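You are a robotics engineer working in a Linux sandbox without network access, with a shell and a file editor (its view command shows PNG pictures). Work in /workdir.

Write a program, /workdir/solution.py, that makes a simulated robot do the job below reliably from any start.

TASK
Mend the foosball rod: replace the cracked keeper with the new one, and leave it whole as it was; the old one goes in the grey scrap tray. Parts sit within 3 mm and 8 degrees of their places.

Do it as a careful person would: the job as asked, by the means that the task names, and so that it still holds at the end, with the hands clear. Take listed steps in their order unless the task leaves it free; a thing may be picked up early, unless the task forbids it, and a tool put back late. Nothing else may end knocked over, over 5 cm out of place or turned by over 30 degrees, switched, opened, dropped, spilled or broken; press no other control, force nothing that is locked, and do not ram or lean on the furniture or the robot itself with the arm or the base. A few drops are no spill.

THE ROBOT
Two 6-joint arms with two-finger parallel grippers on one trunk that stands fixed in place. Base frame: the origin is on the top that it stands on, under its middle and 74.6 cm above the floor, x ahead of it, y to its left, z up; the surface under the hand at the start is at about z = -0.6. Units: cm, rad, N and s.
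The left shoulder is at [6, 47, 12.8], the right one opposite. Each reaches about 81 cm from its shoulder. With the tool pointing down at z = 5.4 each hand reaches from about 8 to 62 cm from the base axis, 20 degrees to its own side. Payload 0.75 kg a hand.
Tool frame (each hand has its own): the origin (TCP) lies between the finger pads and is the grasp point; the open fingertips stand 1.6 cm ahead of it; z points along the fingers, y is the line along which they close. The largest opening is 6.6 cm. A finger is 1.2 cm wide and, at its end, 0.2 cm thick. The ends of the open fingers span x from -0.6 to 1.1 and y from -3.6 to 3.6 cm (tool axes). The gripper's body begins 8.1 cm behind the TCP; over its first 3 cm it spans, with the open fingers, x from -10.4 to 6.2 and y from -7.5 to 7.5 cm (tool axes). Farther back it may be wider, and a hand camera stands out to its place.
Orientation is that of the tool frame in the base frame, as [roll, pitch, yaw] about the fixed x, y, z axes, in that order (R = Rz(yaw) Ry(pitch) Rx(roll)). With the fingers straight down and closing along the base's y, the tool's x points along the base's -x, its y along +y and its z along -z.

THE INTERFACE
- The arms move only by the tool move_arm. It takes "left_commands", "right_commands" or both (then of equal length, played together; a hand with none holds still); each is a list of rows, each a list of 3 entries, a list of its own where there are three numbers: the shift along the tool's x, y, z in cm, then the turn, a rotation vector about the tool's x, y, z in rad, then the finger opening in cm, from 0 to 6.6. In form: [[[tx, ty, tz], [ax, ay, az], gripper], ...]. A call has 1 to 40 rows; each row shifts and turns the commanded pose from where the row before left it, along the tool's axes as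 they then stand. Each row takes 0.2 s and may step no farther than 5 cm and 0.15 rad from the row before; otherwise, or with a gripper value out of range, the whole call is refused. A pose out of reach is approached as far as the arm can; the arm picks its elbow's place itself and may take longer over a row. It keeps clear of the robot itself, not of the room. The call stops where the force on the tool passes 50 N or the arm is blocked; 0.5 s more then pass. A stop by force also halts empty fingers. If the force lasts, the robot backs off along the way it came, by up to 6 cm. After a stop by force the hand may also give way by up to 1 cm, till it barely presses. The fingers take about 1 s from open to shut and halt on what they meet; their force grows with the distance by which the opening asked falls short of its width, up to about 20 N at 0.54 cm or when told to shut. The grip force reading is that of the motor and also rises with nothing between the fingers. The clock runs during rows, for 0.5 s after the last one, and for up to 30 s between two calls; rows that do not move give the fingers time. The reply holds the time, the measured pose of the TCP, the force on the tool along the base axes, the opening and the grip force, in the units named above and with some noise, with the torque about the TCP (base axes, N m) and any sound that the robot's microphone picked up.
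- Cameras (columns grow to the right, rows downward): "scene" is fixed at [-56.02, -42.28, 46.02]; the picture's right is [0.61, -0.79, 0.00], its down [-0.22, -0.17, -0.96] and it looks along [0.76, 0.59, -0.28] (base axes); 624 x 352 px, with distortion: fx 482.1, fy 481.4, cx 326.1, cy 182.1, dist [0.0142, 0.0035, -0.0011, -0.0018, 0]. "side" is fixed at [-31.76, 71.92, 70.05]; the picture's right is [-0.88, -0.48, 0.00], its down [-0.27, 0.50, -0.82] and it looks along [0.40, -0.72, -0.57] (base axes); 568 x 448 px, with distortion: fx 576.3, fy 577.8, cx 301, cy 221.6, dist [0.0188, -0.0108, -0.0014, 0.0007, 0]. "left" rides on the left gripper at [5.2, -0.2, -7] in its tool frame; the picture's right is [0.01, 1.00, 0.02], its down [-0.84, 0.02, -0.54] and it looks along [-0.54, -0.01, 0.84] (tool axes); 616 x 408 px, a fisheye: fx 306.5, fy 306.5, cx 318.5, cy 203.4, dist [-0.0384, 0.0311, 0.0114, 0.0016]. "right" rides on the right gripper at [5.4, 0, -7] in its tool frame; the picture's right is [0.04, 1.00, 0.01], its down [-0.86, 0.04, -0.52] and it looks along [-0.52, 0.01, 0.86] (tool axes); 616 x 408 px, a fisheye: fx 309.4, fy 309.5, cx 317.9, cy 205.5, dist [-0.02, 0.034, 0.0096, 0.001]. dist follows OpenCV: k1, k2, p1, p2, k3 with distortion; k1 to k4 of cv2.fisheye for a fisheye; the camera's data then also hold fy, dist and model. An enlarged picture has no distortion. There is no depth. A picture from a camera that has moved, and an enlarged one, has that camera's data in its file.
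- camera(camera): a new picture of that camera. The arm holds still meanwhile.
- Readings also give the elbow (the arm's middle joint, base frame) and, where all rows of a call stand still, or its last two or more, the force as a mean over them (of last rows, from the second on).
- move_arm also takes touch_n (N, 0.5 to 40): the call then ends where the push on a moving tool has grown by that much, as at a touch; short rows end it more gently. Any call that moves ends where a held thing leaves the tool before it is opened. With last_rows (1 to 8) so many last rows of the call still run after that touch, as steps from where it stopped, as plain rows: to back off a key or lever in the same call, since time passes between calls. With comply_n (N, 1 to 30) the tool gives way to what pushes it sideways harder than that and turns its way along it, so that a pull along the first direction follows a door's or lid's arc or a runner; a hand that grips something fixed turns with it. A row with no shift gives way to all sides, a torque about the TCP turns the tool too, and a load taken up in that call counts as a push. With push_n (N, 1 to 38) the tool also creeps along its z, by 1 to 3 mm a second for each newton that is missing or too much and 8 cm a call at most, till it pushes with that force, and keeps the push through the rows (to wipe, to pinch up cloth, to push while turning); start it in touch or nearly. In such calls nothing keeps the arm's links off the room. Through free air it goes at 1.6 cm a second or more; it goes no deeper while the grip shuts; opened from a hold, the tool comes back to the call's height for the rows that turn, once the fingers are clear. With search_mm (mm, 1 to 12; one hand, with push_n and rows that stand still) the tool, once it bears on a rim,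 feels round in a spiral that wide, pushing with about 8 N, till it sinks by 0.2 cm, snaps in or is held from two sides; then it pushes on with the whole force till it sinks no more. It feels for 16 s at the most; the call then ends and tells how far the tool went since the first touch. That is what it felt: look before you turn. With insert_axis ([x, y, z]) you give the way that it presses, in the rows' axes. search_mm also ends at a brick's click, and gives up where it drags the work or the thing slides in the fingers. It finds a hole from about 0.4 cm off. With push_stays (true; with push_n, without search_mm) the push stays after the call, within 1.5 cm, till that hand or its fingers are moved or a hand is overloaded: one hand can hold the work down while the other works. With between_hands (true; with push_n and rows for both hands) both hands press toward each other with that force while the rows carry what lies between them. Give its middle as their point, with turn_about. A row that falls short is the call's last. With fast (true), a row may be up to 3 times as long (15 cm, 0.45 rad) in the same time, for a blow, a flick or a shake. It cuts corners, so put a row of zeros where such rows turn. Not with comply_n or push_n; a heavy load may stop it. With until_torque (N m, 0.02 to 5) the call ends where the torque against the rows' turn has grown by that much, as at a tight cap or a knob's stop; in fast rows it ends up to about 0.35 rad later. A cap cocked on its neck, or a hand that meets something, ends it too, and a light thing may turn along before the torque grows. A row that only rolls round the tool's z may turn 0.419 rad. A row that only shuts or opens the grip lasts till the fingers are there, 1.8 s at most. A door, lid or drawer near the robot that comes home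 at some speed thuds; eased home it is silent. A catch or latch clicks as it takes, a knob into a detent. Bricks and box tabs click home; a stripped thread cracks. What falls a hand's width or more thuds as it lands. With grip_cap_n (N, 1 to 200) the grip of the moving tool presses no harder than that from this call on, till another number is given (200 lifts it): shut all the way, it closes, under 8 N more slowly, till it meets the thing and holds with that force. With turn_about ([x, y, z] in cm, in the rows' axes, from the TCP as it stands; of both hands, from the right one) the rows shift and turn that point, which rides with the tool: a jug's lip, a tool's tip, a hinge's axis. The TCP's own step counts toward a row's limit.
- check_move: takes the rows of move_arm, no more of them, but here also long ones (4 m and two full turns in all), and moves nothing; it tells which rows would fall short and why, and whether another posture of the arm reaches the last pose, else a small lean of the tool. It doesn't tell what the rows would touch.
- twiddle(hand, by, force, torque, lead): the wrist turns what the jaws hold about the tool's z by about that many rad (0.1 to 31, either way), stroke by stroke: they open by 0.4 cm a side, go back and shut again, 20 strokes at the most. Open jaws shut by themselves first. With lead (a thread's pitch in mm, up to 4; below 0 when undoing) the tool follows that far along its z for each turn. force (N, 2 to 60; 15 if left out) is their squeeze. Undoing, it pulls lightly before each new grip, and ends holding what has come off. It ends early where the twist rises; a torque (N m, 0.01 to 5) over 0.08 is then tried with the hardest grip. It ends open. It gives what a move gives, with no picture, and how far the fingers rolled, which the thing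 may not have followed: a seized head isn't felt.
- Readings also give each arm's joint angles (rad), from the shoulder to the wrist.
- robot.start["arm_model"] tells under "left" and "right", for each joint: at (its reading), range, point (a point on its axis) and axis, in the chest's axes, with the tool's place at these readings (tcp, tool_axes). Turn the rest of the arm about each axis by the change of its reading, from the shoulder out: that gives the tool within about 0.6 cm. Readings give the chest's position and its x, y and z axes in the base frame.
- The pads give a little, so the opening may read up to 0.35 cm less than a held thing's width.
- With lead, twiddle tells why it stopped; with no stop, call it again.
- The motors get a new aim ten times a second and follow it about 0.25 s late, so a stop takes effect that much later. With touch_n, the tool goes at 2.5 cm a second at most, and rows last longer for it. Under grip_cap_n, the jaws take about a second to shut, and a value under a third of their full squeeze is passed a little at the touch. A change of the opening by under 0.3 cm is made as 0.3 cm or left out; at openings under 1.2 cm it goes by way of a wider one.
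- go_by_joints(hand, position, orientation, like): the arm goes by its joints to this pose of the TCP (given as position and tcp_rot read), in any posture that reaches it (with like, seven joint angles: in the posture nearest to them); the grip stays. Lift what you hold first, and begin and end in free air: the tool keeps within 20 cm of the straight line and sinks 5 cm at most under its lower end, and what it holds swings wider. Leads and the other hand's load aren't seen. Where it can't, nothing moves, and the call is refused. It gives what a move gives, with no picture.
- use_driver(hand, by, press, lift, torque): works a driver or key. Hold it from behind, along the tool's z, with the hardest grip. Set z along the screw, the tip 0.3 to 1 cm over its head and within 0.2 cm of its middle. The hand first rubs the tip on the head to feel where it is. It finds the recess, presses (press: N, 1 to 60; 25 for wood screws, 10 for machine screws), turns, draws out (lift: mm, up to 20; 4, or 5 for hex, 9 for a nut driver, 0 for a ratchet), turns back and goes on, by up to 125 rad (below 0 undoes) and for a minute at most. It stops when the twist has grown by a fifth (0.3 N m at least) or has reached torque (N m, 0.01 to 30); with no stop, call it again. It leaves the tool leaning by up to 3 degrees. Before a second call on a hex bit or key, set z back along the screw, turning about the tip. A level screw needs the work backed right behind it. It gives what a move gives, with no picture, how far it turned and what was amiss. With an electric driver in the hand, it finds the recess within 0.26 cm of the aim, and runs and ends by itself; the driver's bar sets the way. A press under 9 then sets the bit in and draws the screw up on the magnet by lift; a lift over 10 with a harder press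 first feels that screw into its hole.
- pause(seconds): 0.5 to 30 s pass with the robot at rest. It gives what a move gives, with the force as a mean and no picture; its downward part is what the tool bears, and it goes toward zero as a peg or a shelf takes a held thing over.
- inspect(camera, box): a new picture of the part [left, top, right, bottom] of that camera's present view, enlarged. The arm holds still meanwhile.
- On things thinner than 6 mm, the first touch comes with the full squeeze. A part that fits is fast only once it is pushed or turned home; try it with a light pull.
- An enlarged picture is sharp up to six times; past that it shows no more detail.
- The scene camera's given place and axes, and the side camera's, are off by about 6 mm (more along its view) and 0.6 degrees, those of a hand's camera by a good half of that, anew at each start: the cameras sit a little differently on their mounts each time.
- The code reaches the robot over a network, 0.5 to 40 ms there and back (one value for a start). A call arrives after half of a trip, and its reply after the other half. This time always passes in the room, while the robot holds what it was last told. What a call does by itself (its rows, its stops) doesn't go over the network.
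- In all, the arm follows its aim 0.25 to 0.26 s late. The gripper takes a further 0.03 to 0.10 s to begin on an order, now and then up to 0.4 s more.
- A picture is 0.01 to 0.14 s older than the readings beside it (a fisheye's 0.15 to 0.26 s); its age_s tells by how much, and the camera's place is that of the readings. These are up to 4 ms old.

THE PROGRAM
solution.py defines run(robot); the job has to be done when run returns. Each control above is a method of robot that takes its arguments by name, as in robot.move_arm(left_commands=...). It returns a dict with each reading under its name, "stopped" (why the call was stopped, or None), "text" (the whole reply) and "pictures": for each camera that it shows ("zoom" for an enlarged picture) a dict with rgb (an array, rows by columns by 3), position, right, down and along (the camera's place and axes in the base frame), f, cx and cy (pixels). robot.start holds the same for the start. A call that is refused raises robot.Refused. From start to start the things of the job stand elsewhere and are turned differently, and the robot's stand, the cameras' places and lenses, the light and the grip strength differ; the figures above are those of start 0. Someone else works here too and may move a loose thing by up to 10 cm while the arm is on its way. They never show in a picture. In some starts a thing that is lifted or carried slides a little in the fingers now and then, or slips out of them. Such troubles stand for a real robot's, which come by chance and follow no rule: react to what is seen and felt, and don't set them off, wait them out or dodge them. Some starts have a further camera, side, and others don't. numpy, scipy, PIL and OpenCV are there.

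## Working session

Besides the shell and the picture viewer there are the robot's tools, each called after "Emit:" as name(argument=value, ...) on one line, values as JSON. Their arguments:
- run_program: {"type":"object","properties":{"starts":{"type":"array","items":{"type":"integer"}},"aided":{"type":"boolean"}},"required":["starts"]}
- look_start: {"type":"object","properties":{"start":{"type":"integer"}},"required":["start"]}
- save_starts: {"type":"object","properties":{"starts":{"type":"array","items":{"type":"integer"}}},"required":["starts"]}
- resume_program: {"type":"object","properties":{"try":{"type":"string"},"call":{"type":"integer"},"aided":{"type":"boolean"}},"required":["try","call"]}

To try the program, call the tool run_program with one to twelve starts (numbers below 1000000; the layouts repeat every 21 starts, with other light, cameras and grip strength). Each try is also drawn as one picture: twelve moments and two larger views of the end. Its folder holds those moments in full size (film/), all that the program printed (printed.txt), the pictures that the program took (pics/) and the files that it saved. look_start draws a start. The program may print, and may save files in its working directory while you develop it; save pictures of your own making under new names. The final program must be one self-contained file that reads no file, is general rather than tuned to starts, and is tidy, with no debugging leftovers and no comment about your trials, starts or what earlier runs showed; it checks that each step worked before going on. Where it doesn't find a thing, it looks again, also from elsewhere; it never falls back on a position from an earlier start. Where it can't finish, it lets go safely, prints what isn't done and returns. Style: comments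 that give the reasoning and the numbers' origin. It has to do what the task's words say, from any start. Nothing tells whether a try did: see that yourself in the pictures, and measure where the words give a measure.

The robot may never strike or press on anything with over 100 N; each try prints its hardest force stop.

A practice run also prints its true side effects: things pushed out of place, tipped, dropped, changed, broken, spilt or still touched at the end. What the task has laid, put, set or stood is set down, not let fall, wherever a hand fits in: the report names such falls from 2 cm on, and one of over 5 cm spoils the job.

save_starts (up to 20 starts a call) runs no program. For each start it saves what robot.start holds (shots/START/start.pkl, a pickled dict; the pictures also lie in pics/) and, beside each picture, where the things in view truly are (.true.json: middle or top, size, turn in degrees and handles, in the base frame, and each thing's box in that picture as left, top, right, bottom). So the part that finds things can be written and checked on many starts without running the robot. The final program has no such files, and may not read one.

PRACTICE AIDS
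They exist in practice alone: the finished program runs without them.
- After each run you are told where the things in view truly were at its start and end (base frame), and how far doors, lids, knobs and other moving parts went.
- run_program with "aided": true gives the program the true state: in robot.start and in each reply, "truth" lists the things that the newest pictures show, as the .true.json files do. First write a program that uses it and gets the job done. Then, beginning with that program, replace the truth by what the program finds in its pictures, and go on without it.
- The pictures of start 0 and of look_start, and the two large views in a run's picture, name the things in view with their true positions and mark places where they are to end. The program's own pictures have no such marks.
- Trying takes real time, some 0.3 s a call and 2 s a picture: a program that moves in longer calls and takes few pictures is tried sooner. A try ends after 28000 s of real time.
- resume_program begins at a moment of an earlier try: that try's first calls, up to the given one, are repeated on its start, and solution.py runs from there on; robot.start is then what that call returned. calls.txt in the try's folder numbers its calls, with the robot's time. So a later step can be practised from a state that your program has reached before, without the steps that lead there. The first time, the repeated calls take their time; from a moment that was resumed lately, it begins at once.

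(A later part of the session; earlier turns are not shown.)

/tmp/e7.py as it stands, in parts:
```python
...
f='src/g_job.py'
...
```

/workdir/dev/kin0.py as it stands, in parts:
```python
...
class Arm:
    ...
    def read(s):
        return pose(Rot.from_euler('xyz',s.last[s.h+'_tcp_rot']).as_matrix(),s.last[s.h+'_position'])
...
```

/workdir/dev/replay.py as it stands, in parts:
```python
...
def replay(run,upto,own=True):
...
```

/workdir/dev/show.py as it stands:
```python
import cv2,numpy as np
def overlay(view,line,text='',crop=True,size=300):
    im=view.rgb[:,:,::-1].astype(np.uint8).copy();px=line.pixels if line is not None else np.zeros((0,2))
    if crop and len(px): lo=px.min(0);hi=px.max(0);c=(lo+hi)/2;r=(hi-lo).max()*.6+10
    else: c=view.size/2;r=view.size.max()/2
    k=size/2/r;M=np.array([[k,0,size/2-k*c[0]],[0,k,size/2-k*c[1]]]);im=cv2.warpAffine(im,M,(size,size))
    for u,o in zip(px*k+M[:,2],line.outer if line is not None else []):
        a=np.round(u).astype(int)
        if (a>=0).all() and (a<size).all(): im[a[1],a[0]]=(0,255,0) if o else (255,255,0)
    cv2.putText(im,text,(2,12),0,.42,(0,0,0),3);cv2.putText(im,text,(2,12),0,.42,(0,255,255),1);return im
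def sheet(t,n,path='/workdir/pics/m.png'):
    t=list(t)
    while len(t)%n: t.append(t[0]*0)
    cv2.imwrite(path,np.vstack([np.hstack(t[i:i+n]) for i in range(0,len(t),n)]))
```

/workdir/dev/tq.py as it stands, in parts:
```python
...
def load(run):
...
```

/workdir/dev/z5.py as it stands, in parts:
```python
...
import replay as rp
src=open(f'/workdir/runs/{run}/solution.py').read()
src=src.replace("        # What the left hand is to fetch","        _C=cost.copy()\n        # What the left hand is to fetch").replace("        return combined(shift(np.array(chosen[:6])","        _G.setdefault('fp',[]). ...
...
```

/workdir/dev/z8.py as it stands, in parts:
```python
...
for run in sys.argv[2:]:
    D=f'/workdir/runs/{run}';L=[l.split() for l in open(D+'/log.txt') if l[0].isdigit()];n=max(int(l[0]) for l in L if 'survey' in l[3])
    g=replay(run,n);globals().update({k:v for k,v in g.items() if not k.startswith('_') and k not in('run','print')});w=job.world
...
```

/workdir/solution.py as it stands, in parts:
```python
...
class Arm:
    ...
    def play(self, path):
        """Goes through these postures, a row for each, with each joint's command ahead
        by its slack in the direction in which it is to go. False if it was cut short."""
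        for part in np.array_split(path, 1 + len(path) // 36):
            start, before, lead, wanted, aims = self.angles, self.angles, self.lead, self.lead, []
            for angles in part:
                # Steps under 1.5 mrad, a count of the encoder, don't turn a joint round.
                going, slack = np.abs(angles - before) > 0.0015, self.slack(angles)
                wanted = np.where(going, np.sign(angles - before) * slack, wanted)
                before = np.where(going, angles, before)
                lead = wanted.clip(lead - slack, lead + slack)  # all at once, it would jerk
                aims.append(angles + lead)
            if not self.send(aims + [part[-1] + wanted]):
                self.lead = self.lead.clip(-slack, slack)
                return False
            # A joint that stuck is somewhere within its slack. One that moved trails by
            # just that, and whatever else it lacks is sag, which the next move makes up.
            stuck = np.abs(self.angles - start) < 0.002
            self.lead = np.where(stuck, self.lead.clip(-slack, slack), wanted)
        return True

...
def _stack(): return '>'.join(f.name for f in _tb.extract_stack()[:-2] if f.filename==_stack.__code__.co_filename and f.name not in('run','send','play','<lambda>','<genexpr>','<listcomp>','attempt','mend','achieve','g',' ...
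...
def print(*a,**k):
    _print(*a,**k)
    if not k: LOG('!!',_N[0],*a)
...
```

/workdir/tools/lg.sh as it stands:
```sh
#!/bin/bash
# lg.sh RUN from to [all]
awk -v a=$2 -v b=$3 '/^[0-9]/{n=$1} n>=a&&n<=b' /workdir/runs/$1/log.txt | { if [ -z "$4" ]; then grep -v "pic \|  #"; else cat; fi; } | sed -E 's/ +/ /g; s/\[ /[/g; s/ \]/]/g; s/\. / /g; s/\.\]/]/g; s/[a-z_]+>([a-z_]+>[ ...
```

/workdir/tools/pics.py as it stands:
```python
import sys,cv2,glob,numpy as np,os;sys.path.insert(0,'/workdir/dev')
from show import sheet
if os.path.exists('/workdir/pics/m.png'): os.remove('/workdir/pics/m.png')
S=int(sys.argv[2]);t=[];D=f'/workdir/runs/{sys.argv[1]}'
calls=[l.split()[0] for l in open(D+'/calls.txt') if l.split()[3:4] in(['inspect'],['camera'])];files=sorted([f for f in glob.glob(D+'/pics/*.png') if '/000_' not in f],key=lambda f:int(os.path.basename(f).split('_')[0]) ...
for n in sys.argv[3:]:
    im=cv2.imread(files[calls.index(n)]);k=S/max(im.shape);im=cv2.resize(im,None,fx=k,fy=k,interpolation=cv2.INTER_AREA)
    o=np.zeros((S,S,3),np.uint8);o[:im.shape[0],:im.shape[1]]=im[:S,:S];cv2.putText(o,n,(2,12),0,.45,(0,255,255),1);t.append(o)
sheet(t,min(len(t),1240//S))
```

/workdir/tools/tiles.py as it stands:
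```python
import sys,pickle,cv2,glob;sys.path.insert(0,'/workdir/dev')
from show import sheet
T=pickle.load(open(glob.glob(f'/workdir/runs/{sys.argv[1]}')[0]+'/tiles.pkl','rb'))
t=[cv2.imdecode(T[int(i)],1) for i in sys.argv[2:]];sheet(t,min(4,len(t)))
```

```bash
cd /workdir && grep '!!' runs/022_start*/log.txt | grep -v mended | cut -c6-110; W=120 tools/lg.sh 022_start207 205 222 all
```

```text
022_start162/log.txt:!! 250 Setback: the new keeper isn't home.
022_start201/log.txt:!! 100 Setback: the hand met something.
022_start202/log.txt:!! 427 Setback: the bumper doesn't show where it was.
022_start204/log.txt:!! 287 Setback: a place is out of reach.
022_start207/log.txt:!! 222 Setback: the new keeper doesn't show where it was.
022_start207/log.txt:!! 237 Setback: the new keeper doesn't show where it was.
022_start207/log.txt:!! 253 Setback: the new keeper doesn't show where it was.
022_start207/log.txt:!! 269 Setback: the new keeper doesn't show where it was.
022_start207/log.txt:!! 285 Setback: the new keeper doesn't show where it was.
022_start207/log.txt:!! 301 Setback: the new keeper doesn't show where it was.
022_start207/log.txt:!! 317 Setback: the new keeper doesn't show where it was.
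022_start207/log.txt:!! 337 Not done: the new keeper isn't home on the rod; the lock pin isn't home on th
022_start208/log.txt:!! 179 Setback: the cracked keeper doesn't get down to its place.
205 t255 r set_down>let_go 14 p [-13.16 -16.09 -1.48] F [-12 0 -2] g 4.26 0.1
206 pic right set_down>let_go
 #268 ri stand100 c62 n 28 d [0.05 -0.02 -0.03] [-0.1 -0 -0.1] s 0.06
 #269 ri old97 c61 n 114 d [-0.54 -0.01 0.46] [1.7 1.7 9.6] s 0.25
207 pic scene set_down>let_go
 #270 sc stand46 c54 n 24 d [-0 0 -0] [0 0 -0] s 0.03
 #271 sc old94 c61 n 85 d [-0.01 0.01 -0.01] [-0 0 0.2] s 0.08
208 pic side set_down>let_go
 #272 si old94 c65 n 102 d [-0 -0.01 0] [-0 0.1 0.2] s 0.08
 => let_go old [-16.55 -16.39 -7.82 14.71 89.12 -15.24]
209 t263 r fetch>retire>travel 35 p [25.7 -4.28 14.65] F [-6 2 2] g 4.26 0.1
210 pic right fetch>locate>stayed
 #273 ri stand88 c82 n 64 d [-0.01 0.01 0.01] [0 0 -0] s 0.08
211 pic scene fetch>locate>stayed
 #274 sc stand77 c79 n 111 d [-0 0 -0] [0 -0 0] s 0.03
 #275 sc new71 c58 n 66 d [-0.01 -0.02 -0] [-0 0.1 0.4] s 0.3
212 pic side fetch>locate>stayed
 #276 si stand90 c73 n 56 d [-0 0 -0] [-0 -0 -0] s 0.06
 #277 si new66 c64 n 89 d [0 -0.01 -0] [-0.1 -0 0.8] s 0.09
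 => stayed new [0.39 7.15 -1.37 0.03 -0.08 10.95]
213 pic right fetch>make_room>stayed
 #278 ri stand87 c82 n 65 d [0 0 0] [0 0 0] s 0.04
 #279 ri bumper99 c94 n 92 d [0.01 -0.05 -0] [-0.2 0 -0.2] s 0.31
214 pic scene fetch>make_room>stayed
 #280 sc bumper97 c84 n 99 d [-0.01 0.03 0.01] [1 0 0.1] s 0.07
215 pic side fetch>make_room>stayed
 #281 si bumper97 c92 n 135 d [-0 0.01 -0] [-0.5 -0 0] s 0.07
 => stayed bumper [9.24 0.31 -8.37 1.18 -0.33 -0.48]
216 t265 r fetch>take>grip 5 p [25.69 -4.28 14.64] F [-6 2 3] g 4.26 0.1
217 t270 r fetch>take>travel 21 p [1.73 7.55 5.49] F [9 -5 -2] g 4.26 0.2
218 pic right fetch>take>stayed
 #282 ri stand86 c76 n 90 d [-0.01 -0.03 0.03] [-0.1 0.1 0] s 0.05
 #283 ri new56 c53 n 95 d [0.04 0.04 0.01] [0 -0 1.4] s 0.31
219 pic scene fetch>take>stayed
 #284 sc stand76 c77 n 112 d [-0 0 -0] [0 -0 0] s 0.03
 #285 sc new65 c58 n 61 d [-0.01 0 -0] [0 0.1 -0.2] s 0.31
220 pic side fetch>take>stayed
 #286 si stand89 c70 n 57 d [-0 0 -0] [-0 -0 -0] s 0.05
 #287 si new68 c69 n 80 d [0 -0.01 -0] [0 -0 0.7] s 0.09
 => stayed new [0.4 7.15 -1.38 -0.03 -0.14 11.43]
221 t272 r fetch>take>settle 6 p [1.35 7.3 6.15] F [-5 3 -1] g 4.26 0.1
222 pic right fetch>take>stayed
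 #288 ri stand88 c76 n 93 d [-0 -0 0] [-0 0 0] s 0.04
 #289 ri new54 c51 n 93 d [0.04 0.06 -0.01] [0.1 -0 0.5] s 0.31
 => stayed new [0.4 7.15 -1.38 -0.03 -0.14 11.43]
!! 222 Setback: the new keeper doesn't show where it was.
```

```bash
cd /workdir && grep -n "new[0-9]" runs/022_start207/log.txt | head -30 | cut -c1-110; python3 tools/tiles.py 022_start207 275 277 283 289; cat src/d_vision.py
```

```text
33:       #14 sc new57 c53 n 64 d [0.13 0.15 0.1 ] [-1.2 -0.6  4.2] s 1.01
35:       #15 sc new23 c57 n 58 d [ 0.08 -0.09 -0.6 ] [-0.2  6.8 -0.2] s 1.01
37:       #16 sc new31 c46 n 81 d [-0.03 -1.06  0.2 ] [12.6  0.4 -0.2] s 1.01
39:       #17 sc new22 c25 n 79 d [0.91 0.12 1.32] [-0.1 20.5  0. ] s 1.01
41:       #18 sc new21 c17 n 36 d [1.06 0.12 1.63] [  0.5 -36.4   0. ] s 1.0
45:       #20 si new71 c65 n 83 d [ 0.19 -0.5  -0.04] [-0.   0.1  8.9] s 1.01
47:       #21 si new25 c49 n 106 d [-0.05 -0.25 -0.2 ] [0.2 0.3 0.2] s 1.01
49:       #22 si new25 c13 n 82 d [ 0.35 -0.03  0.59] [-0.2  4.4 -0. ] s 1.01
51:       #23 si new27 c31 n 108 d [ 0.46  0.09 -0.95] [0.3 0.2 0.1] s 1.02
53:       #24 si new2 c3 n 33 d [-0.08 -1.21  1.03] [-17.4   0.2   0.2] s 1.01
57:       #26 sc new68 c55 n 68 d [ 0.02 -0.05 -0.07] [ 0.1  0.1 -0. ] s 0.25
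60:       #28 si new70 c64 n 92 d [ 0.01 -0.02 -0.03] [-0.  -0.   0.3] s 0.21
201:       #146 ri new66 c77 n 45 d [ 0.08 -0.01 -0.  ] [-0.   0.  -0.7] s 0.33
204:       #148 sc new69 c57 n 71 d [-0.1   0.04  0.04] [ 0.  -0.   0.3] s 0.14
207:       #150 si new68 c64 n 88 d [ 0.01 -0.01 -0.02] [-0.   0.   0.4] s 0.13
218:       #154 sc new70 c51 n 63 d [-0.02  0.06 -0.  ] [ 0.1 -0.   0.1] s 0.31
221:       #156 si new66 c65 n 86 d [ 0.01 -0.04 -0.01] [0.1 0.  0.4] s 0.13
283:       #174 sc new71 c60 n 67 d [ 0.01 -0.02 -0.  ] [ 0.   0.  -0.1] s 0.31
286:       #176 si new67 c65 n 88 d [ 0.   -0.01 -0.01] [-0.   0.   0.6] s 0.12
303:       #184 le new67 c35 n 23 d [-0.05 -0.04  0.02] [0.  0.  0.8] s 0.31
306:       #186 sc new63 c54 n 70 d [0.03 0.08 0.01] [ 0.  -0.  -0.4] s 0.16
309:       #188 si new66 c62 n 90 d [ 0.01 -0.02 -0.  ] [-0.1 -0.   0.7] s 0.1
352:       #206 sc new68 c56 n 63 d [ 0.01  0.   -0.  ] [-0.   0.1 -0.6] s 0.31
355:       #208 si new68 c64 n 88 d [ 0.   -0.01 -0.  ] [-0. -0.  1.] s 0.1
373:       #216 ri new80 c53 n 68 d [ 0.01  0.04 -0.  ] [ 0.  -0.1 -1.9] s 0.3
376:       #218 sc new51 c57 n 50 d [-0.02  0.    0.01] [-0.  -0.   0.1] s 0.05
379:       #220 si new61 c60 n 36 d [-0.01 -0.    0.01] [-0.1 -0.1 -0.2] s 0.08
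514:       #275 sc new71 c58 n 66 d [-0.01 -0.02 -0.  ] [-0.   0.1  0.4] s 0.3
517:       #277 si new66 c64 n 89 d [ 0.   -0.01 -0.  ] [-0.1 -0.   0.8] s 0.09
531:       #283 ri new56 c53 n 95 d [0.04 0.04 0.01] [ 0.  -0.   1.4] s 0.31
# ---------------------------------------------------------------------------
# Seeing: a shape's outline is drawn where the filter expects it, and is moved
# onto the picture's edges, first by a search and then by least squares.
# ---------------------------------------------------------------------------

RANDOM = np.random.default_rng(0)


def ramp(values, zero, one):
    return np.clip((values - zero) / (one - zero), 0, 1)


class View:
    """An enlarged picture, which has no distortion, and maps made of it."""

    def __init__(self, camera, picture):
        self.eye = camera + " eye"
        self.f, self.centre = picture["f"], np.array([picture["cx"], picture["cy"]])
        self.rgb = cv2.GaussianBlur(picture["rgb"].astype(np.float32), (0, 0), 0.7)
        self.size = np.array(self.rgb.shape[1::-1])
        # Soft classes from ratios of the channels, since light and cast differ.
        red, green, blue = np.moveaxis(self.rgb + 8, 2, 0)
        top = np.maximum(np.maximum(red, green), blue)
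        low = np.minimum(np.minimum(red, green), blue)
        bright = top / np.percentile(top[::8, ::8], 85)
        self.colours = np.zeros((8,) + top.shape, np.float32)
        self.colours[RED] = ramp(green / red, 0.6, 0.43)
        self.colours[FADED] = ramp(green / red, 0.85, 0.6)
        self.colours[YELLOW] = ramp(blue / green, 0.55, 0.25) * ramp(green / red, 0.55, 0.7)
        self.colours[BLUE] = ramp(red / blue, 1.0, 0.75)
        self.colours[BLACK] = ramp(bright, 0.5, 0.27) * ramp(low / top, 0.4, 0.6)
        self.colours[PALE] = ramp(low / top, 0.55, 0.8) * ramp(bright, 0.25, 0.45)
        self.levels = {}

    def project(self, points):
        return points[..., :2] / np.maximum(points[..., 2:], 0.5) * self.f + self.centre

    def holds(self, pixels, margin=-3):
        return ((pixels >= -margin) & (pixels < self.size + margin)).all(-1)

    def flow(self, points):
        """Pixels that these points move per small motion in the camera's axes."""
        depth = points[:, 2, None, None]
        slide = (np.eye(2, 3) - points[:, :2, None] / depth * Z) * self.f / depth
        return np.concatenate([slide, np.cross(points[:, None], slide)], 2)

    def level(self, step):
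        """Edge directions and colours in cells of so many pixels, with an empty border."""
        if step not in self.levels:
            def coarse(layer):
                small = cv2.resize(layer, None, fx=1 / step, fy=1 / step,
                                   interpolation=cv2.INTER_AREA)
                return np.pad(cv2.GaussianBlur(small, (0, 0), 1.5), 1)
            dx, dy = cv2.Sobel(self.rgb, -1, 1, 0) / 8, cv2.Sobel(self.rgb, -1, 0, 1) / 8
            xx, yy, xy = (np.einsum("ijk,ijk->ij", *pair) for pair in ((dx, dx), (dy, dy), (dx, dy)))
            # Directions go by their double angle, so that clutter averages to nothing.
            norm = (xx + yy + 30) / min(step / 2 + 0.5, 3)
            self.levels[step] = (coarse((xx - yy) / norm), coarse(2 * xy / norm),
                                 np.array([coarse(layer) for layer in self.colours]))
        return self.levels[step]

    def likeness(self, line, pixels, step):
        """How well an outline fits at each of many sets of pixels: it should run
        along edges, with its colour on the inside only."""
        cosine, sine, colours = self.level(step)
        rows, columns = cosine.shape

        def cells(inward):
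            at = ((pixels + 0.5) / step + (1 - inward * line.normals)).astype(np.int32)
            return at[..., 1].clip(0, rows - 1) * columns + at[..., 0].clip(0, columns - 1)
        (nx, ny), on, layers = line.normals.T, cells(0), line.colours * rows * columns
        return (cosine.take(on) * (nx * nx - ny * ny) + sine.take(on) * 2 * nx * ny
                + colours.take(layers + cells(2)) - 0.7 * colours.take(layers + cells(-2))).mean(-1)

    def edges_near(self, line, reach):
        """Along each normal: where edges lie, in pixels, and how much each is believed."""
        steps = np.arange(-reach - 2.5, reach + 2.6, 0.5)
        rays = line.pixels[:, None] + steps[:, None] * line.normals[:, None]
        along = line.normals[:, None, ::-1] * (1, -1)
        profile = sum(cv2.remap(self.rgb, (rays + side * along).astype(np.float32), None,
                                cv2.INTER_LINEAR, borderMode=cv2.BORDER_REPLICATE)
                      for side in (-2, -1, 0, 1, 2)) / 5
        slope = length(profile[:, 6:-4] - profile[:, 4:-6])
        slope = np.pad(slope, ((0, 0), (1, 1)), constant_values=1e3)
        before, slope, after = slope[:, :-2], slope[:, 1:-1], slope[:, 2:]
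        peaks = (slope > before) & (slope >= after)
        places = steps[5:-5] + peaks * (before - after) / np.minimum(before + after - 2 * slope,
                                                                    -1e-6) / 4
        at = rays.round().astype(int).clip(0, self.size - 1)
        colour = self.colours[line.colours[:, None], at[..., 1], at[..., 0]]
        agrees = np.where(line.outer[:, None], ramp(colour[:, :-10] - 0.7 * colour[:, 10:],
                                                    -0.4, 0.5), 1)
        return places, peaks * agrees * slope ** 2 / (slope ** 2 + 8 ** 2), colour[:, len(steps) // 2 - 5]


def outline(world, view, names, trial=None, most=200, margin=-3, hiders=None):
    """Samples of the bodies' visible edges: points in the camera's frame, pixels,
    outward normals, colours, and whether they lie on a solid's silhouette."""
    camera, parts = world.trace(view.eye, trial)[0], []
    for number, name in enumerate(names):
        shape, local = world.frames[name].shape, inv(camera) @ world.trace(name, trial)[0]
        facing = np.einsum("ik,ijk->ij", inv(local)[:3, 3] - shape.edges[:, 0],
                           shape.edges[:, 2:]) > 0
        outer = facing[:, 0] != facing[:, 1]
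        shown = np.nonzero(outer | facing.all(1) & shape.sharp)[0]
        first, second = apply(local, shape.edges[shown, 0]), apply(local, shape.edges[shown, 1])
        spans = np.minimum(length(view.project(first) - view.project(second)), 900) + 1e-6
        ends = np.cumsum(spans)
        marks = np.arange(1, ends[-1], np.clip(ends[-1] / most, 2, 1600 / most))
        edge = np.searchsorted(ends, marks)
        way = (second - first)[edge]
        points = first[edge] + way * ((ends[edge] - marks) / spans[edge])[:, None]
        pixels = view.project(points)
        normals = unit(view.project(points + 0.01 * unit(way)) - pixels)[:, ::-1] * (1, -1)
        inner = view.project(points + 0.01 * unit(apply(local, shape.middles[shown[edge]]) - points))
        normals *= np.sign(((pixels - inner) * normals).sum(1, keepdims=True))
        seen = (points[:, 2] > 1) & view.holds(pixels, margin)
        parts.append([values[seen] for values in (
            np.full(len(edge), number), points, pixels, normals,
            shape.colours[shown[edge]], outer[shown[edge]])])
    fields = [np.concatenate(values) for values in zip(*parts)]
    seen, rays, ranges = np.ones(len(fields[1]), bool), unit(fields[1]), length(fields[1])
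    for name in hiders or world.bodies():
        eye = inv(world.trace(name, trial)[0]) @ camera
        for solid in world.frames[name].shape.solids:
            seen &= solid.entry(eye[:3, 3], rays @ eye[:3, :3].T) > ranges - 0.02
    labels = "bodies", "points", "pixels", "normals", "colours", "outer"
    return SimpleNamespace(**{label: values[seen] for label, values in zip(labels, fields)})


def silhouette(line, most=150):
    """At most so many of the line's outer samples."""
    chosen = np.nonzero(line.outer)[0]
    chosen = chosen[::len(chosen) // most + 1]
    return SimpleNamespace(**{label: values[chosen] for label, values in vars(line).items()})


def search(world, view, names):
    """Tries poses drawn from the filter's doubt, ever closer round the best ones,
    and returns the error terms that explain the winner."""
    line = silhouette(outline(world, view, names, margin=20))
    if len(line.points) < 15:
        return None
    local, rates = world.between(view.eye, names[0])
    doubt = rates @ world.covariance @ rates.T + 1e-10 * np.eye(6)
    flow = (view.flow(line.points) @ adjoint(local)).reshape(-1, 6)
    metric = flow.T @ flow / len(flow)
    blur = np.sqrt(np.trace(metric @ doubt))
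    if blur < 3:
        return np.zeros(len(world.covariance))
    points, trust = apply(inv(local), line.points), np.linalg.inv(doubt)
    tries = 1.5 * RANDOM.normal(size=(3000, 6)) @ np.linalg.cholesky(doubt).T
    # No cell is wider than a quarter of the doubt, nor so wide that the shape is lost.
    widest = min(blur / 4, length(line.pixels.std(0)) / 8)
    for step in [s for s in (8, 8, 4, 4, 2, 2) if s <= max(widest, 2)] + [1, 1]:
        scores = view.likeness(line, view.project(apply(nudged(local, tries), points)), step)
        best = tries[np.argsort(0.003 * ((tries @ trust) * tries).sum(1) - scores)[:40]]
        stir = np.linalg.cholesky(np.linalg.inv(trust + metric / (0.8 * step) ** 2))
        tries = np.vstack([best, np.repeat(best, 20, 0) + RANDOM.normal(size=(800, 6)) @ stir.T])
    return world.covariance @ rates.T @ trust @ best[0]


def match(world, view, names):
    """Fits a group of bodies to a picture without changing the world. Returns the
    fit, with each body's share of silhouette that lies on an edge, or None if
    too little of them would show."""
    trial, first = search(world, view, names), world.frames[names[0]]
    if trial is None:
        return None
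    for reach in 9, 5, 3:
        line = outline(world, view, names, trial)
        if line.outer.sum() < 15:
            return None
        places, beliefs, inside = view.edges_near(line, reach)
        flow = np.einsum("ni,nij->nj", line.normals, view.flow(line.points))
        rates, weights = np.zeros((len(flow), len(trial))), np.where(line.outer, 1.0, 0.5)
        for number, name in enumerate(names):
            local, motion = world.between(view.eye, name, trial)
            own = line.bodies == number
            rates[own] = flow[own] @ adjoint(local) @ motion
            # Neighbouring samples share their errors: a body counts for 20 at most.
            weights[own] *= min(0.2, 20 / max(own.sum(), 1))
        slop = np.hypot(0.7, (0.1 if first.shape.rough else 0.02) * view.f / line.points[:, 2:])
        targets = places + (rates @ trial)[:, None]
        for width in np.geomspace(reach / 2, reach / 5, 6):
            misses, scale = targets - (rates @ trial)[:, None], np.maximum(width, slop)
            shares = beliefs * np.exp(-0.5 * (misses / scale) ** 2)
            shares *= weights[:, None] / (shares.sum(1, keepdims=True) + 0.1) / scale ** 2
            gain = np.eye(len(trial)) + world.covariance @ (rates.T * shares.sum(1)) @ rates
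            trial = np.linalg.solve(gain, world.covariance @ (rates.T @ (shares * targets).sum(1)))
    hits = ramp((beliefs * (np.abs(misses) < 1.6 * slop)).max(1), 0.05, 0.3)
    groups = [line.outer & (line.bodies == number) for number in range(len(names))]
    tinted = line.outer & (line.colours != PLAIN)
    whole = outline(world, view, names, trial, margin=1e4, hiders=names)
    covariance = np.linalg.solve(gain, world.covariance)
    if first.shape.rough:  # it is placed, but mustn't calibrate anything else
        others = np.delete(np.arange(len(trial)), first.terms)
        trial[others] = 0
        covariance[np.ix_(others, others)] = world.covariance[np.ix_(others, others)]
    return SimpleNamespace(
        change=trial, covariance=covariance, line=line, shown=line.outer.sum() / whole.outer.sum(),
        quality=hits[line.outer].mean(), colour=(inside[tinted].sum() + 1) / (tinted.sum() + 2),
        shares={name: hits[own].mean() for name, own in zip(names, groups) if own.sum() >= 15})


def guesses(world, view, names, rests, count):
    """Sweeps the first body, with what hangs on it, over the table in each of its
    ways to rest (poses in its parent), and returns the likeliest poses."""
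    frame = world.frames[names[0]]
    parent, camera = world.place(frame.parent), world.place(view.eye, frame.parent)
    # Everything that either hand could reach, in steps of 0.6 cm.
    grid = np.mgrid[-14:40:0.6, -36:36:0.6, 0:1].reshape(3, -1).T
    grid = apply(inv(parent), grid) * (1, 1, 0)
    middles = apply(inv(camera), grid + rests[0][:3, 3])
    shown = (middles[:, 2] > 5) & view.holds(view.project(middles), 10)
    if not shown.any():
        return []
    step = int(np.clip(round(0.25 * view.f / np.median(middles[shown, 2])), 1, 8))
    grid, before, found = grid[shown], frame.local, []
    # An outline keeps its form over a patch that is small beside the camera's distance.
    patches = np.unique((grid - grid.min(0)) // (0.5 * np.median(middles[shown, 2])), axis=0,
                        return_inverse=True)[1].ravel()
    for patch, rest in itertools.product(range(patches.max() + 1), rests):
        places = grid[patches == patch]
        frame.local = shift(places.mean(0)) @ rest
        line = silhouette(outline(world, view, names, None, 100, 1e4, names), 50 * len(names))
        if len(line.points) >= 10:
            moved = line.points + ((places - places.mean(0)) @ camera[:3, :3])[:, None]
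            scores = view.likeness(line, view.project(moved.astype(np.float32)), step)
            found += [(scores[i], shift(places[i]) @ rest) for i in np.argsort(-scores)[:30]]
    frame.local, best = before, []
    for _, guess in sorted(found, key=lambda pair: -pair[0]):
        if len(best) < count and all(length(guess[:3, 3] - other[:3, 3]) > 3 for other in best):
            best.append(guess)
    return best
```

View /workdir/pics/m.png

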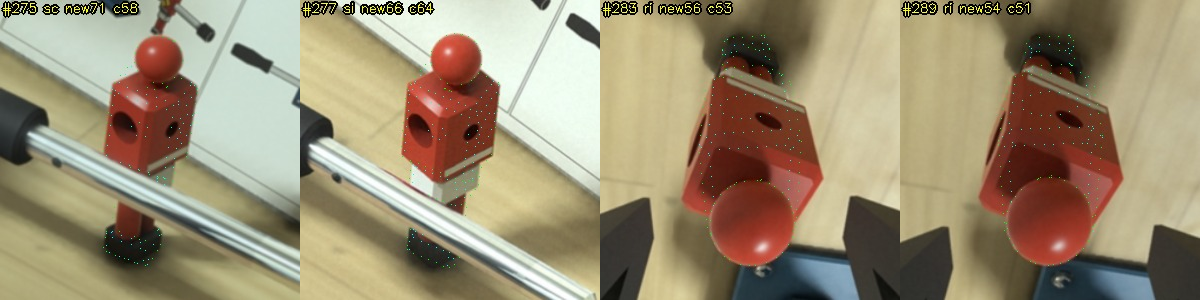

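```bash
cd /workdir && W=130 tools/lg.sh 022_start162 238 251; echo; W=200 tools/lg.sh 022_start201 96 101; echo; W=130 tools/lg.sh 022_start204 280 290; echo;  W=130 tools/lg.sh 022_start208 170 190
```

```text
238 t295 r press>slide 5 p [5.33 0.04 0.65] F [7 -2 -2] g 2.75 33.1
239 t296 r press>slide 5 p [3.71 0.05 0.64] F [8 -2 -0] g 2.75 32.9
240 t298 r press>slide 5 p [2.48 0.05 0.65] F [8 -3 -0] g 2.75 33.2
241 t300 r press>slide 5 p [1.62 0.04 0.64] F [9 -3 -0] g 2.75 32.7
242 t301 r press>slide 5 p [1.39 0.04 0.67] F [22 -5 5] g 2.75 32.8
243 t303 r press>slide 5 p [1.39 0.05 0.66] F [28 -5 5] g 2.75 32.4
244 t304 r press>slide>relax 7 p [1.39 0.04 0.67] F [11 -3 -0] g 2.75 32.8
 => check_hold new [1.52 0.05 0.05 0.4 -1.41 -0.1] hand [0.23 0 0.59] x [0.98 -0 -0.17]
246 t306 r let_go>grip 5 p [1.13 0.11 0.87] F [9 -2 -1] g 4.24 0.0
247 t310 r put_on>let_go 14 p [2.06 -0.05 7.63] F [-1 0 -4] g 4.24 0.0
 => let_go new [1.46 0.03 -0.01 -0.4 -0.08 0.27]
!! 250 Setback: the new keeper isn't home.
251 t312 r recover>relax 7 p [2.04 0.01 7.8] F [1 -0 -2] g 4.24 0.0

96 t99 l take_mounted>take>settle 9 p [-1.45 -3.68 4.17] F [1 -1 4] g 3.4 0.1
98 t102 l take_mounted>take>settle 9 p [-0.6 -2.92 0.54] F [-3 -1 2] g 3.4 0.0
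99 t103 l take_mounted>take>settle 6 p [-0.59 -2.78 0.55] F [-7 -1 1] g 3.4 0.1 left hand out of reach, approached as far as the arm can: row 2 (row 2: the arm would meet the robot's body; short by 0.
100 t105 l take_mounted>take>settle 8 p [-1.22 -3.11 1.38] F [10 2 -2] g 3.4 0.1
!! 100 Setback: the hand met something.
101 t107 l recover>relax 7 p [-1.37 -3.06 1.27] F [4 1 -3] g 3.4 0.4

 => check_hold pin [0.59 0.05 -0.12 0.07 2.25 0.26] hand [0.09 -0 1.04] x [0.91 -0.01 -0.42]
281 t354 l press>slide 5 p [0.47 -3.28 0.76] F [-17 -4 0] g 1.64 33.6
282 t356 l press>slide 9 p [0.51 -3.16 0.84] F [-19 -8 2] g 1.64 33.3
283 t358 l press>slide 5 p [0.5 -3.14 0.84] F [-16 -9 2] g 1.64 33.2
284 t360 l press>slide 9 p [0.47 -2.65 0.82] F [-21 -13 2] g 1.64 33.2 heard: snap
285 t362 l press>slide>relax 7 p [0.51 -2.66 0.83] F [-3 -1 2] g 1.64 32.9
 => check_hold pin [-0.05 0.09 -0.05 0.23 1.4 1.24] hand [0.08 0 1.06] x [0.9 -0.01 -0.43]
287 t364 l let_go>grip 5 p [0.62 -2.67 1.02] F [-9 -1 -0] g 3.54 0.0
 => let_go pin [-0.05 0.09 -0.05 0.23 1.4 1.24]
!! 287 Setback: a place is out of reach.
288 t366 l recover>relax 7 p [0.7 -2.64 0.96] F [6 0 2] g 3.54 0.0
289 t369 l recover 12 p [2.85 -5.28 5.86] F [-15 0 -3] g 3.54 0.1
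290 t376 l retire>travel 34 p [-33.48 1.83 14.81] F [5 5 4] g 3.54 0.1

 => check_hold old [-19.56 -14.79 2.28 -9.99 28.68 0.22] hand [0.21 -0 0.51] x [0.99 -0.01 0.17]
 => stayed tray [-18.36 -15.89 -10.11 -1.18 -1.64 2.9]
176 t232 r scrap>settle 9 p [-19.51 -16.14 3.53] F [18 5 -5] g 2.77 32.8
177 t235 r scrap>settle 9 p [-19.3 -16.2 -0.78] F [-16 -3 -1] g 2.77 32.8
178 t239 r step>scrap 17 p [-17.8 -15.73 -1.53] F [5 1 26] g 2.77 33.4
179 t241 r set_down>slide>relax 7 p [-17.76 -15.72 -1.59] F [16 4 21] g 2.77 33.2
!! 179 Setback: the cracked keeper doesn't get down to its place.
180 t243 r recover>relax 7 p [-17.76 -15.72 -1.62] F [12 3 21] g 2.77 33.3
 => stayed tray [-18.39 -15.94 -10.11 -1.08 -1.84 2.87]
184 t246 r scrap>settle 9 p [-15.95 -15.47 -6.51] F [-9 -2 13] g 2.77 32.7
185 t248 r scrap>settle 9 p [-15.51 -15.22 -5.78] F [-0 -0 -6] g 2.77 32.7
186 t250 r scrap>settle 8 p [-16.39 -15.55 -3.38] F [-2 0 -5] g 2.77 32.8
187 t253 r scrap>settle 9 p [-16.52 -15.47 -6.26] F [-0 -0 3] g 2.77 33.8
188 t254 r scrap>settle 6 p [-16.46 -15.47 -6.62] F [0 0 4] g 2.77 32.8
189 t258 r step>scrap 17 p [-16.51 -15.49 -6.61] F [13 2 2] g 2.77 32.7
190 t260 r set_down>slide 5 p [-16.71 -15.54 -6.6] F [-2 -1 7] g 2.77 32.5
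```

```bash
cd /workdir && W=130 tools/lg.sh 022_start208 160 183 all | grep -v "  *#" | tail -22; python3 tools/pics.py 022_start208 400 173 174 181 182 183
```

```text
 => check_hold old [15.29 -0.12 3.21 -0.06 0.05 -0.24] hand [0.21 -0.01 0.51] x [0.99 -0.01 0.17]
167 t223 r carry>travel 25 p [3.67 -1.64 16.05] F [9 0 -5] g 2.77 33.0
168 t228 r carry>travel 24 p [-19.63 -14.64 2.73] F [-4 -0 2] g 2.77 32.6
169 pic right carry>check_hold>remeasure
170 pic scene carry>check_hold>remeasure
171 pic side carry>check_hold>remeasure
 => check_hold old [-19.56 -14.79 2.28 -9.99 28.68 0.22] hand [0.21 -0 0.51] x [0.99 -0.01 0.17]
172 pic left locate>stayed
173 pic right locate>stayed
174 pic scene locate>stayed
175 pic side locate>stayed
 => stayed tray [-18.36 -15.89 -10.11 -1.18 -1.64 2.9]
176 t232 r scrap>settle 9 p [-19.51 -16.14 3.53] F [18 5 -5] g 2.77 32.8
177 t235 r scrap>settle 9 p [-19.3 -16.2 -0.78] F [-16 -3 -1] g 2.77 32.8
178 t239 r step>scrap 17 p [-17.8 -15.73 -1.53] F [5 1 26] g 2.77 33.4
179 t241 r set_down>slide>relax 7 p [-17.76 -15.72 -1.59] F [16 4 21] g 2.77 33.2
!! 179 Setback: the cracked keeper doesn't get down to its place.
180 t243 r recover>relax 7 p [-17.76 -15.72 -1.62] F [12 3 21] g 2.77 33.3
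181 pic left locate>stayed
182 pic scene locate>stayed
183 pic side locate>stayed
 => stayed tray [-18.39 -15.94 -10.11 -1.08 -1.84 2.87]
```

View /workdir/pics/m.png

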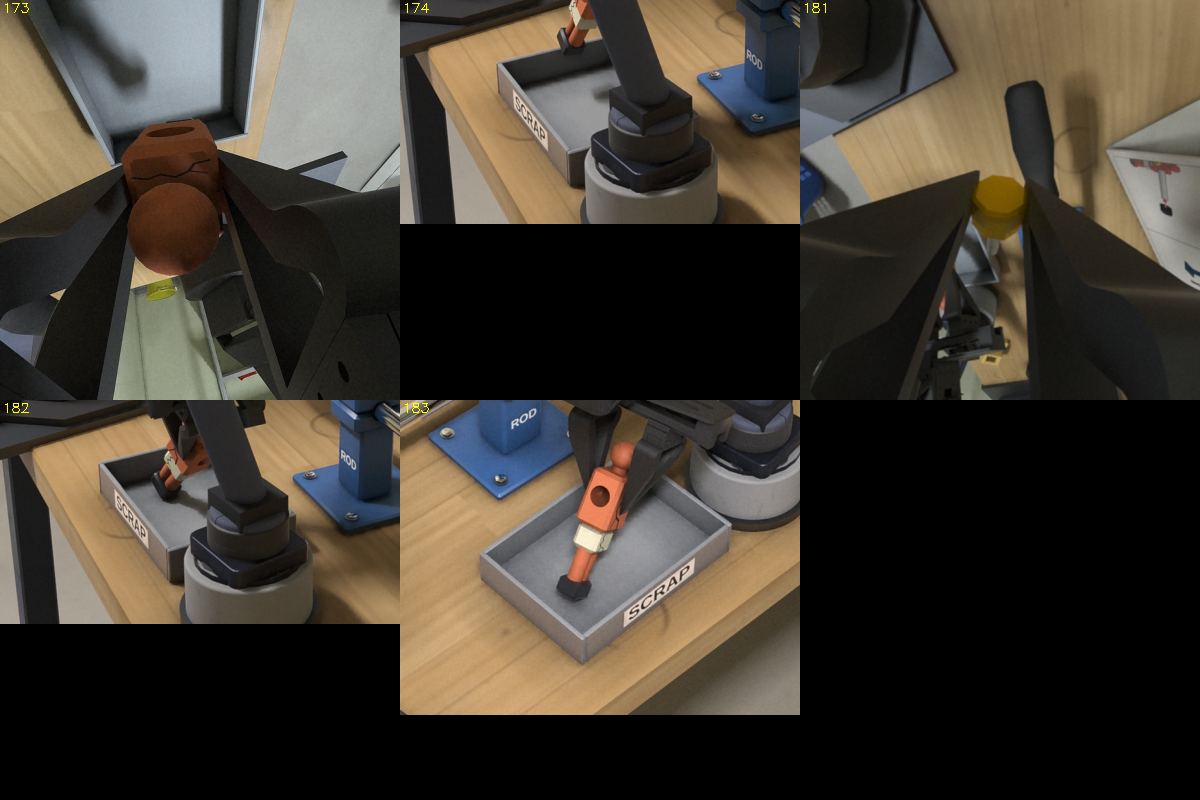

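```bash
cd /workdir/dev && export OMP_NUM_THREADS=1 && cat > z10.py <<'EOF'
import sys,re,numpy as np,replay,builtins,os
run=sys.argv[1];D=f'/workdir/runs/{run}'
s=open(D+'/solution.py').read().replace("            stuck = np.abs(self.angles - start) < 0.002\n","            stuck = np.abs(self.angles - start) < 0.002\n            RES.append((np.abs(self.lead-wanted).max(),_N[0],_stack(),(self.lead-wanted).round(3)))\n")
builtins.RES=[];o=open
replay.open=lambda f,*a:__import__('io').StringIO(s) if f.endswith('solution.py') else o(f,*a)
replay.replay(run,9999)
for r in sorted(RES,key=lambda r:-r[0])[:5]: print(run,r[1],r[2][-30:],np.array2string(r[3]*1000,precision=0))
EOF
(python3 z10.py 022_start208 & python3 z10.py 022_start134; wait) | grep 022
```

```text
022_start208 178 step>scrap [  2.  76.  26. -13.   7.   9.]
022_start208 184 step>scrap>settle [ -3. -48. -11.   8.  15.   9.]
022_start208 185 step>scrap>settle [  3. -34.  -6.  -0. -25. -15.]
022_start208 118 step>retire>travel [ 30.  10.  -4. -24.   4.  23.]
022_start208 76 step>put_by>park>settle [ 13.  -4.   4. -17.  -1.  29.]
022_start134 169 step>scrap>carry>travel [ -2. -66. 111.  10. -59. -17.]
022_start134 273 step>put_on>let_go [  3. -27.  20.  -2. -14.   3.]
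022_start134 206 tep>put_on>fetch>retire>travel [ 23.  19.  -7. -19.   5.  18.]
022_start134 313 step>retire>travel [ 14.  11.  -9. -20.  13.  11.]
022_start134 279 tep>put_on>thread>carry>travel [ -4. -13.   5.  19.  -4. -12.]
```

```bash
cd /workdir && W=170 tools/lg.sh 022_start134 164 186; python3 - <<'EOF'
import pickle,numpy as np
s,R=pickle.load(open('/workdir/runs/022_start134/replies.pkl','rb'))
for i in (167,168): print(i+1,R[i][2]['text'][:900].replace('\n',' | ')[-560:])
EOF
```

```text
 => stayed tray [-17.99 -16.07 -9.95 0.16 -0.72 10.26]
 => check_hold old [15.33 0.24 2.72 1.35 -0.82 -0.07] hand [0.28 -0.01 0.42] x [-0.94 -0.01 -0.35]
168 t213 r carry>travel 38 p [-8.9 2.49 20.22] F [8 1 -4] g 2.73 32.9
169 t221 r carry>travel 37 p [-18.03 -13.49 2.22] F [13 4 -2] g 2.73 33.2
 => check_hold old [-17.83 -13.7 1.74 -18.02 41.22 -9.02] hand [0.3 -0.01 0.4] x [-0.94 -0 -0.35]
 => stayed tray [-17.97 -16.15 -9.88 0.08 -0.65 10.39]
177 t224 r scrap>settle 9 p [-17.9 -13.51 -1.29] F [-22 -6 0] g 2.73 32.8
178 t228 r step>scrap 17 p [-16.22 -15.82 -5.28] F [12 4 3] g 2.73 33.1
179 t230 r set_down>slide 5 p [-16.31 -15.81 -5.53] F [-4 -2 6] g 2.73 33.0
180 t232 r set_down>slide 5 p [-16.37 -15.79 -5.58] F [3 1 9] g 2.73 33.1
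181 t233 r set_down>slide>relax 7 p [-16.36 -15.76 -5.59] F [6 1 2] g 2.73 32.8
182 t235 r set_down>let_go>grip 5 p [-16.32 -15.7 -5.76] F [-4 -1 2] g 4.24 0.0
183 t238 r set_down>let_go 14 p [-13.54 -13.35 -0.66] F [-14 -5 -1] g 4.24 0.0
168 | left_elbow: [0.4, 52.49, 42.38] | right_position: [15.14, 7.23, 30.25] | right_tcp_rot: [-2.468, 0.431, -0.813] | right_wrist_force: [-1.1, -6.6, -2.9] | right_mean force: [-0.55, -7.88, -3.71] | right_wrist_torque: [-0.2, 0.02, 0.0] | right_finger_gap: 2.73 | right_grip_force: 32.9 | right_joint angles: [1.459, 0.185, 0.0, 1.278, -0.195, 0.92, -0.66] | right_elbow: [7.3, -35.71, 41.2] | right joints allow a turn about the tool's z of: [3.665, -2.269] | chest position: [0.0, -0.0, 12.81] | chest axes: [[1.0, 0.0, 0.0], [0.0, 1.0, 0.0], [0.0, 0.0, 1.0]]
169  left_elbow: [0.4, 52.49, 42.38] | right_position: [1.91, 20.07, 11.88] | right_tcp_rot: [2.792, 0.359, -2.04] | right_wrist_force: [-0.3, -13.4, -1.8] | right_mean force: [0.43, -13.19, -1.7] | right_wrist_torque: [0.25, -0.05, -0.05] | right_finger_gap: 2.73 | right_grip_force: 33.2 | right_joint angles: [1.588, 1.028, 0.0, 0.333, 0.154, 1.309, 0.417] | right_elbow: [5.5, -18.2, 23.19] | right joints allow a turn about the tool's z of: [2.618, -3.491] | chest position: [0.0, -0.0, 12.81] | chest axes: [[1.0, 0.0, 0.0], [0.0, 1.0, 0.0], [0.0, 0.0, 1.0]]
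```

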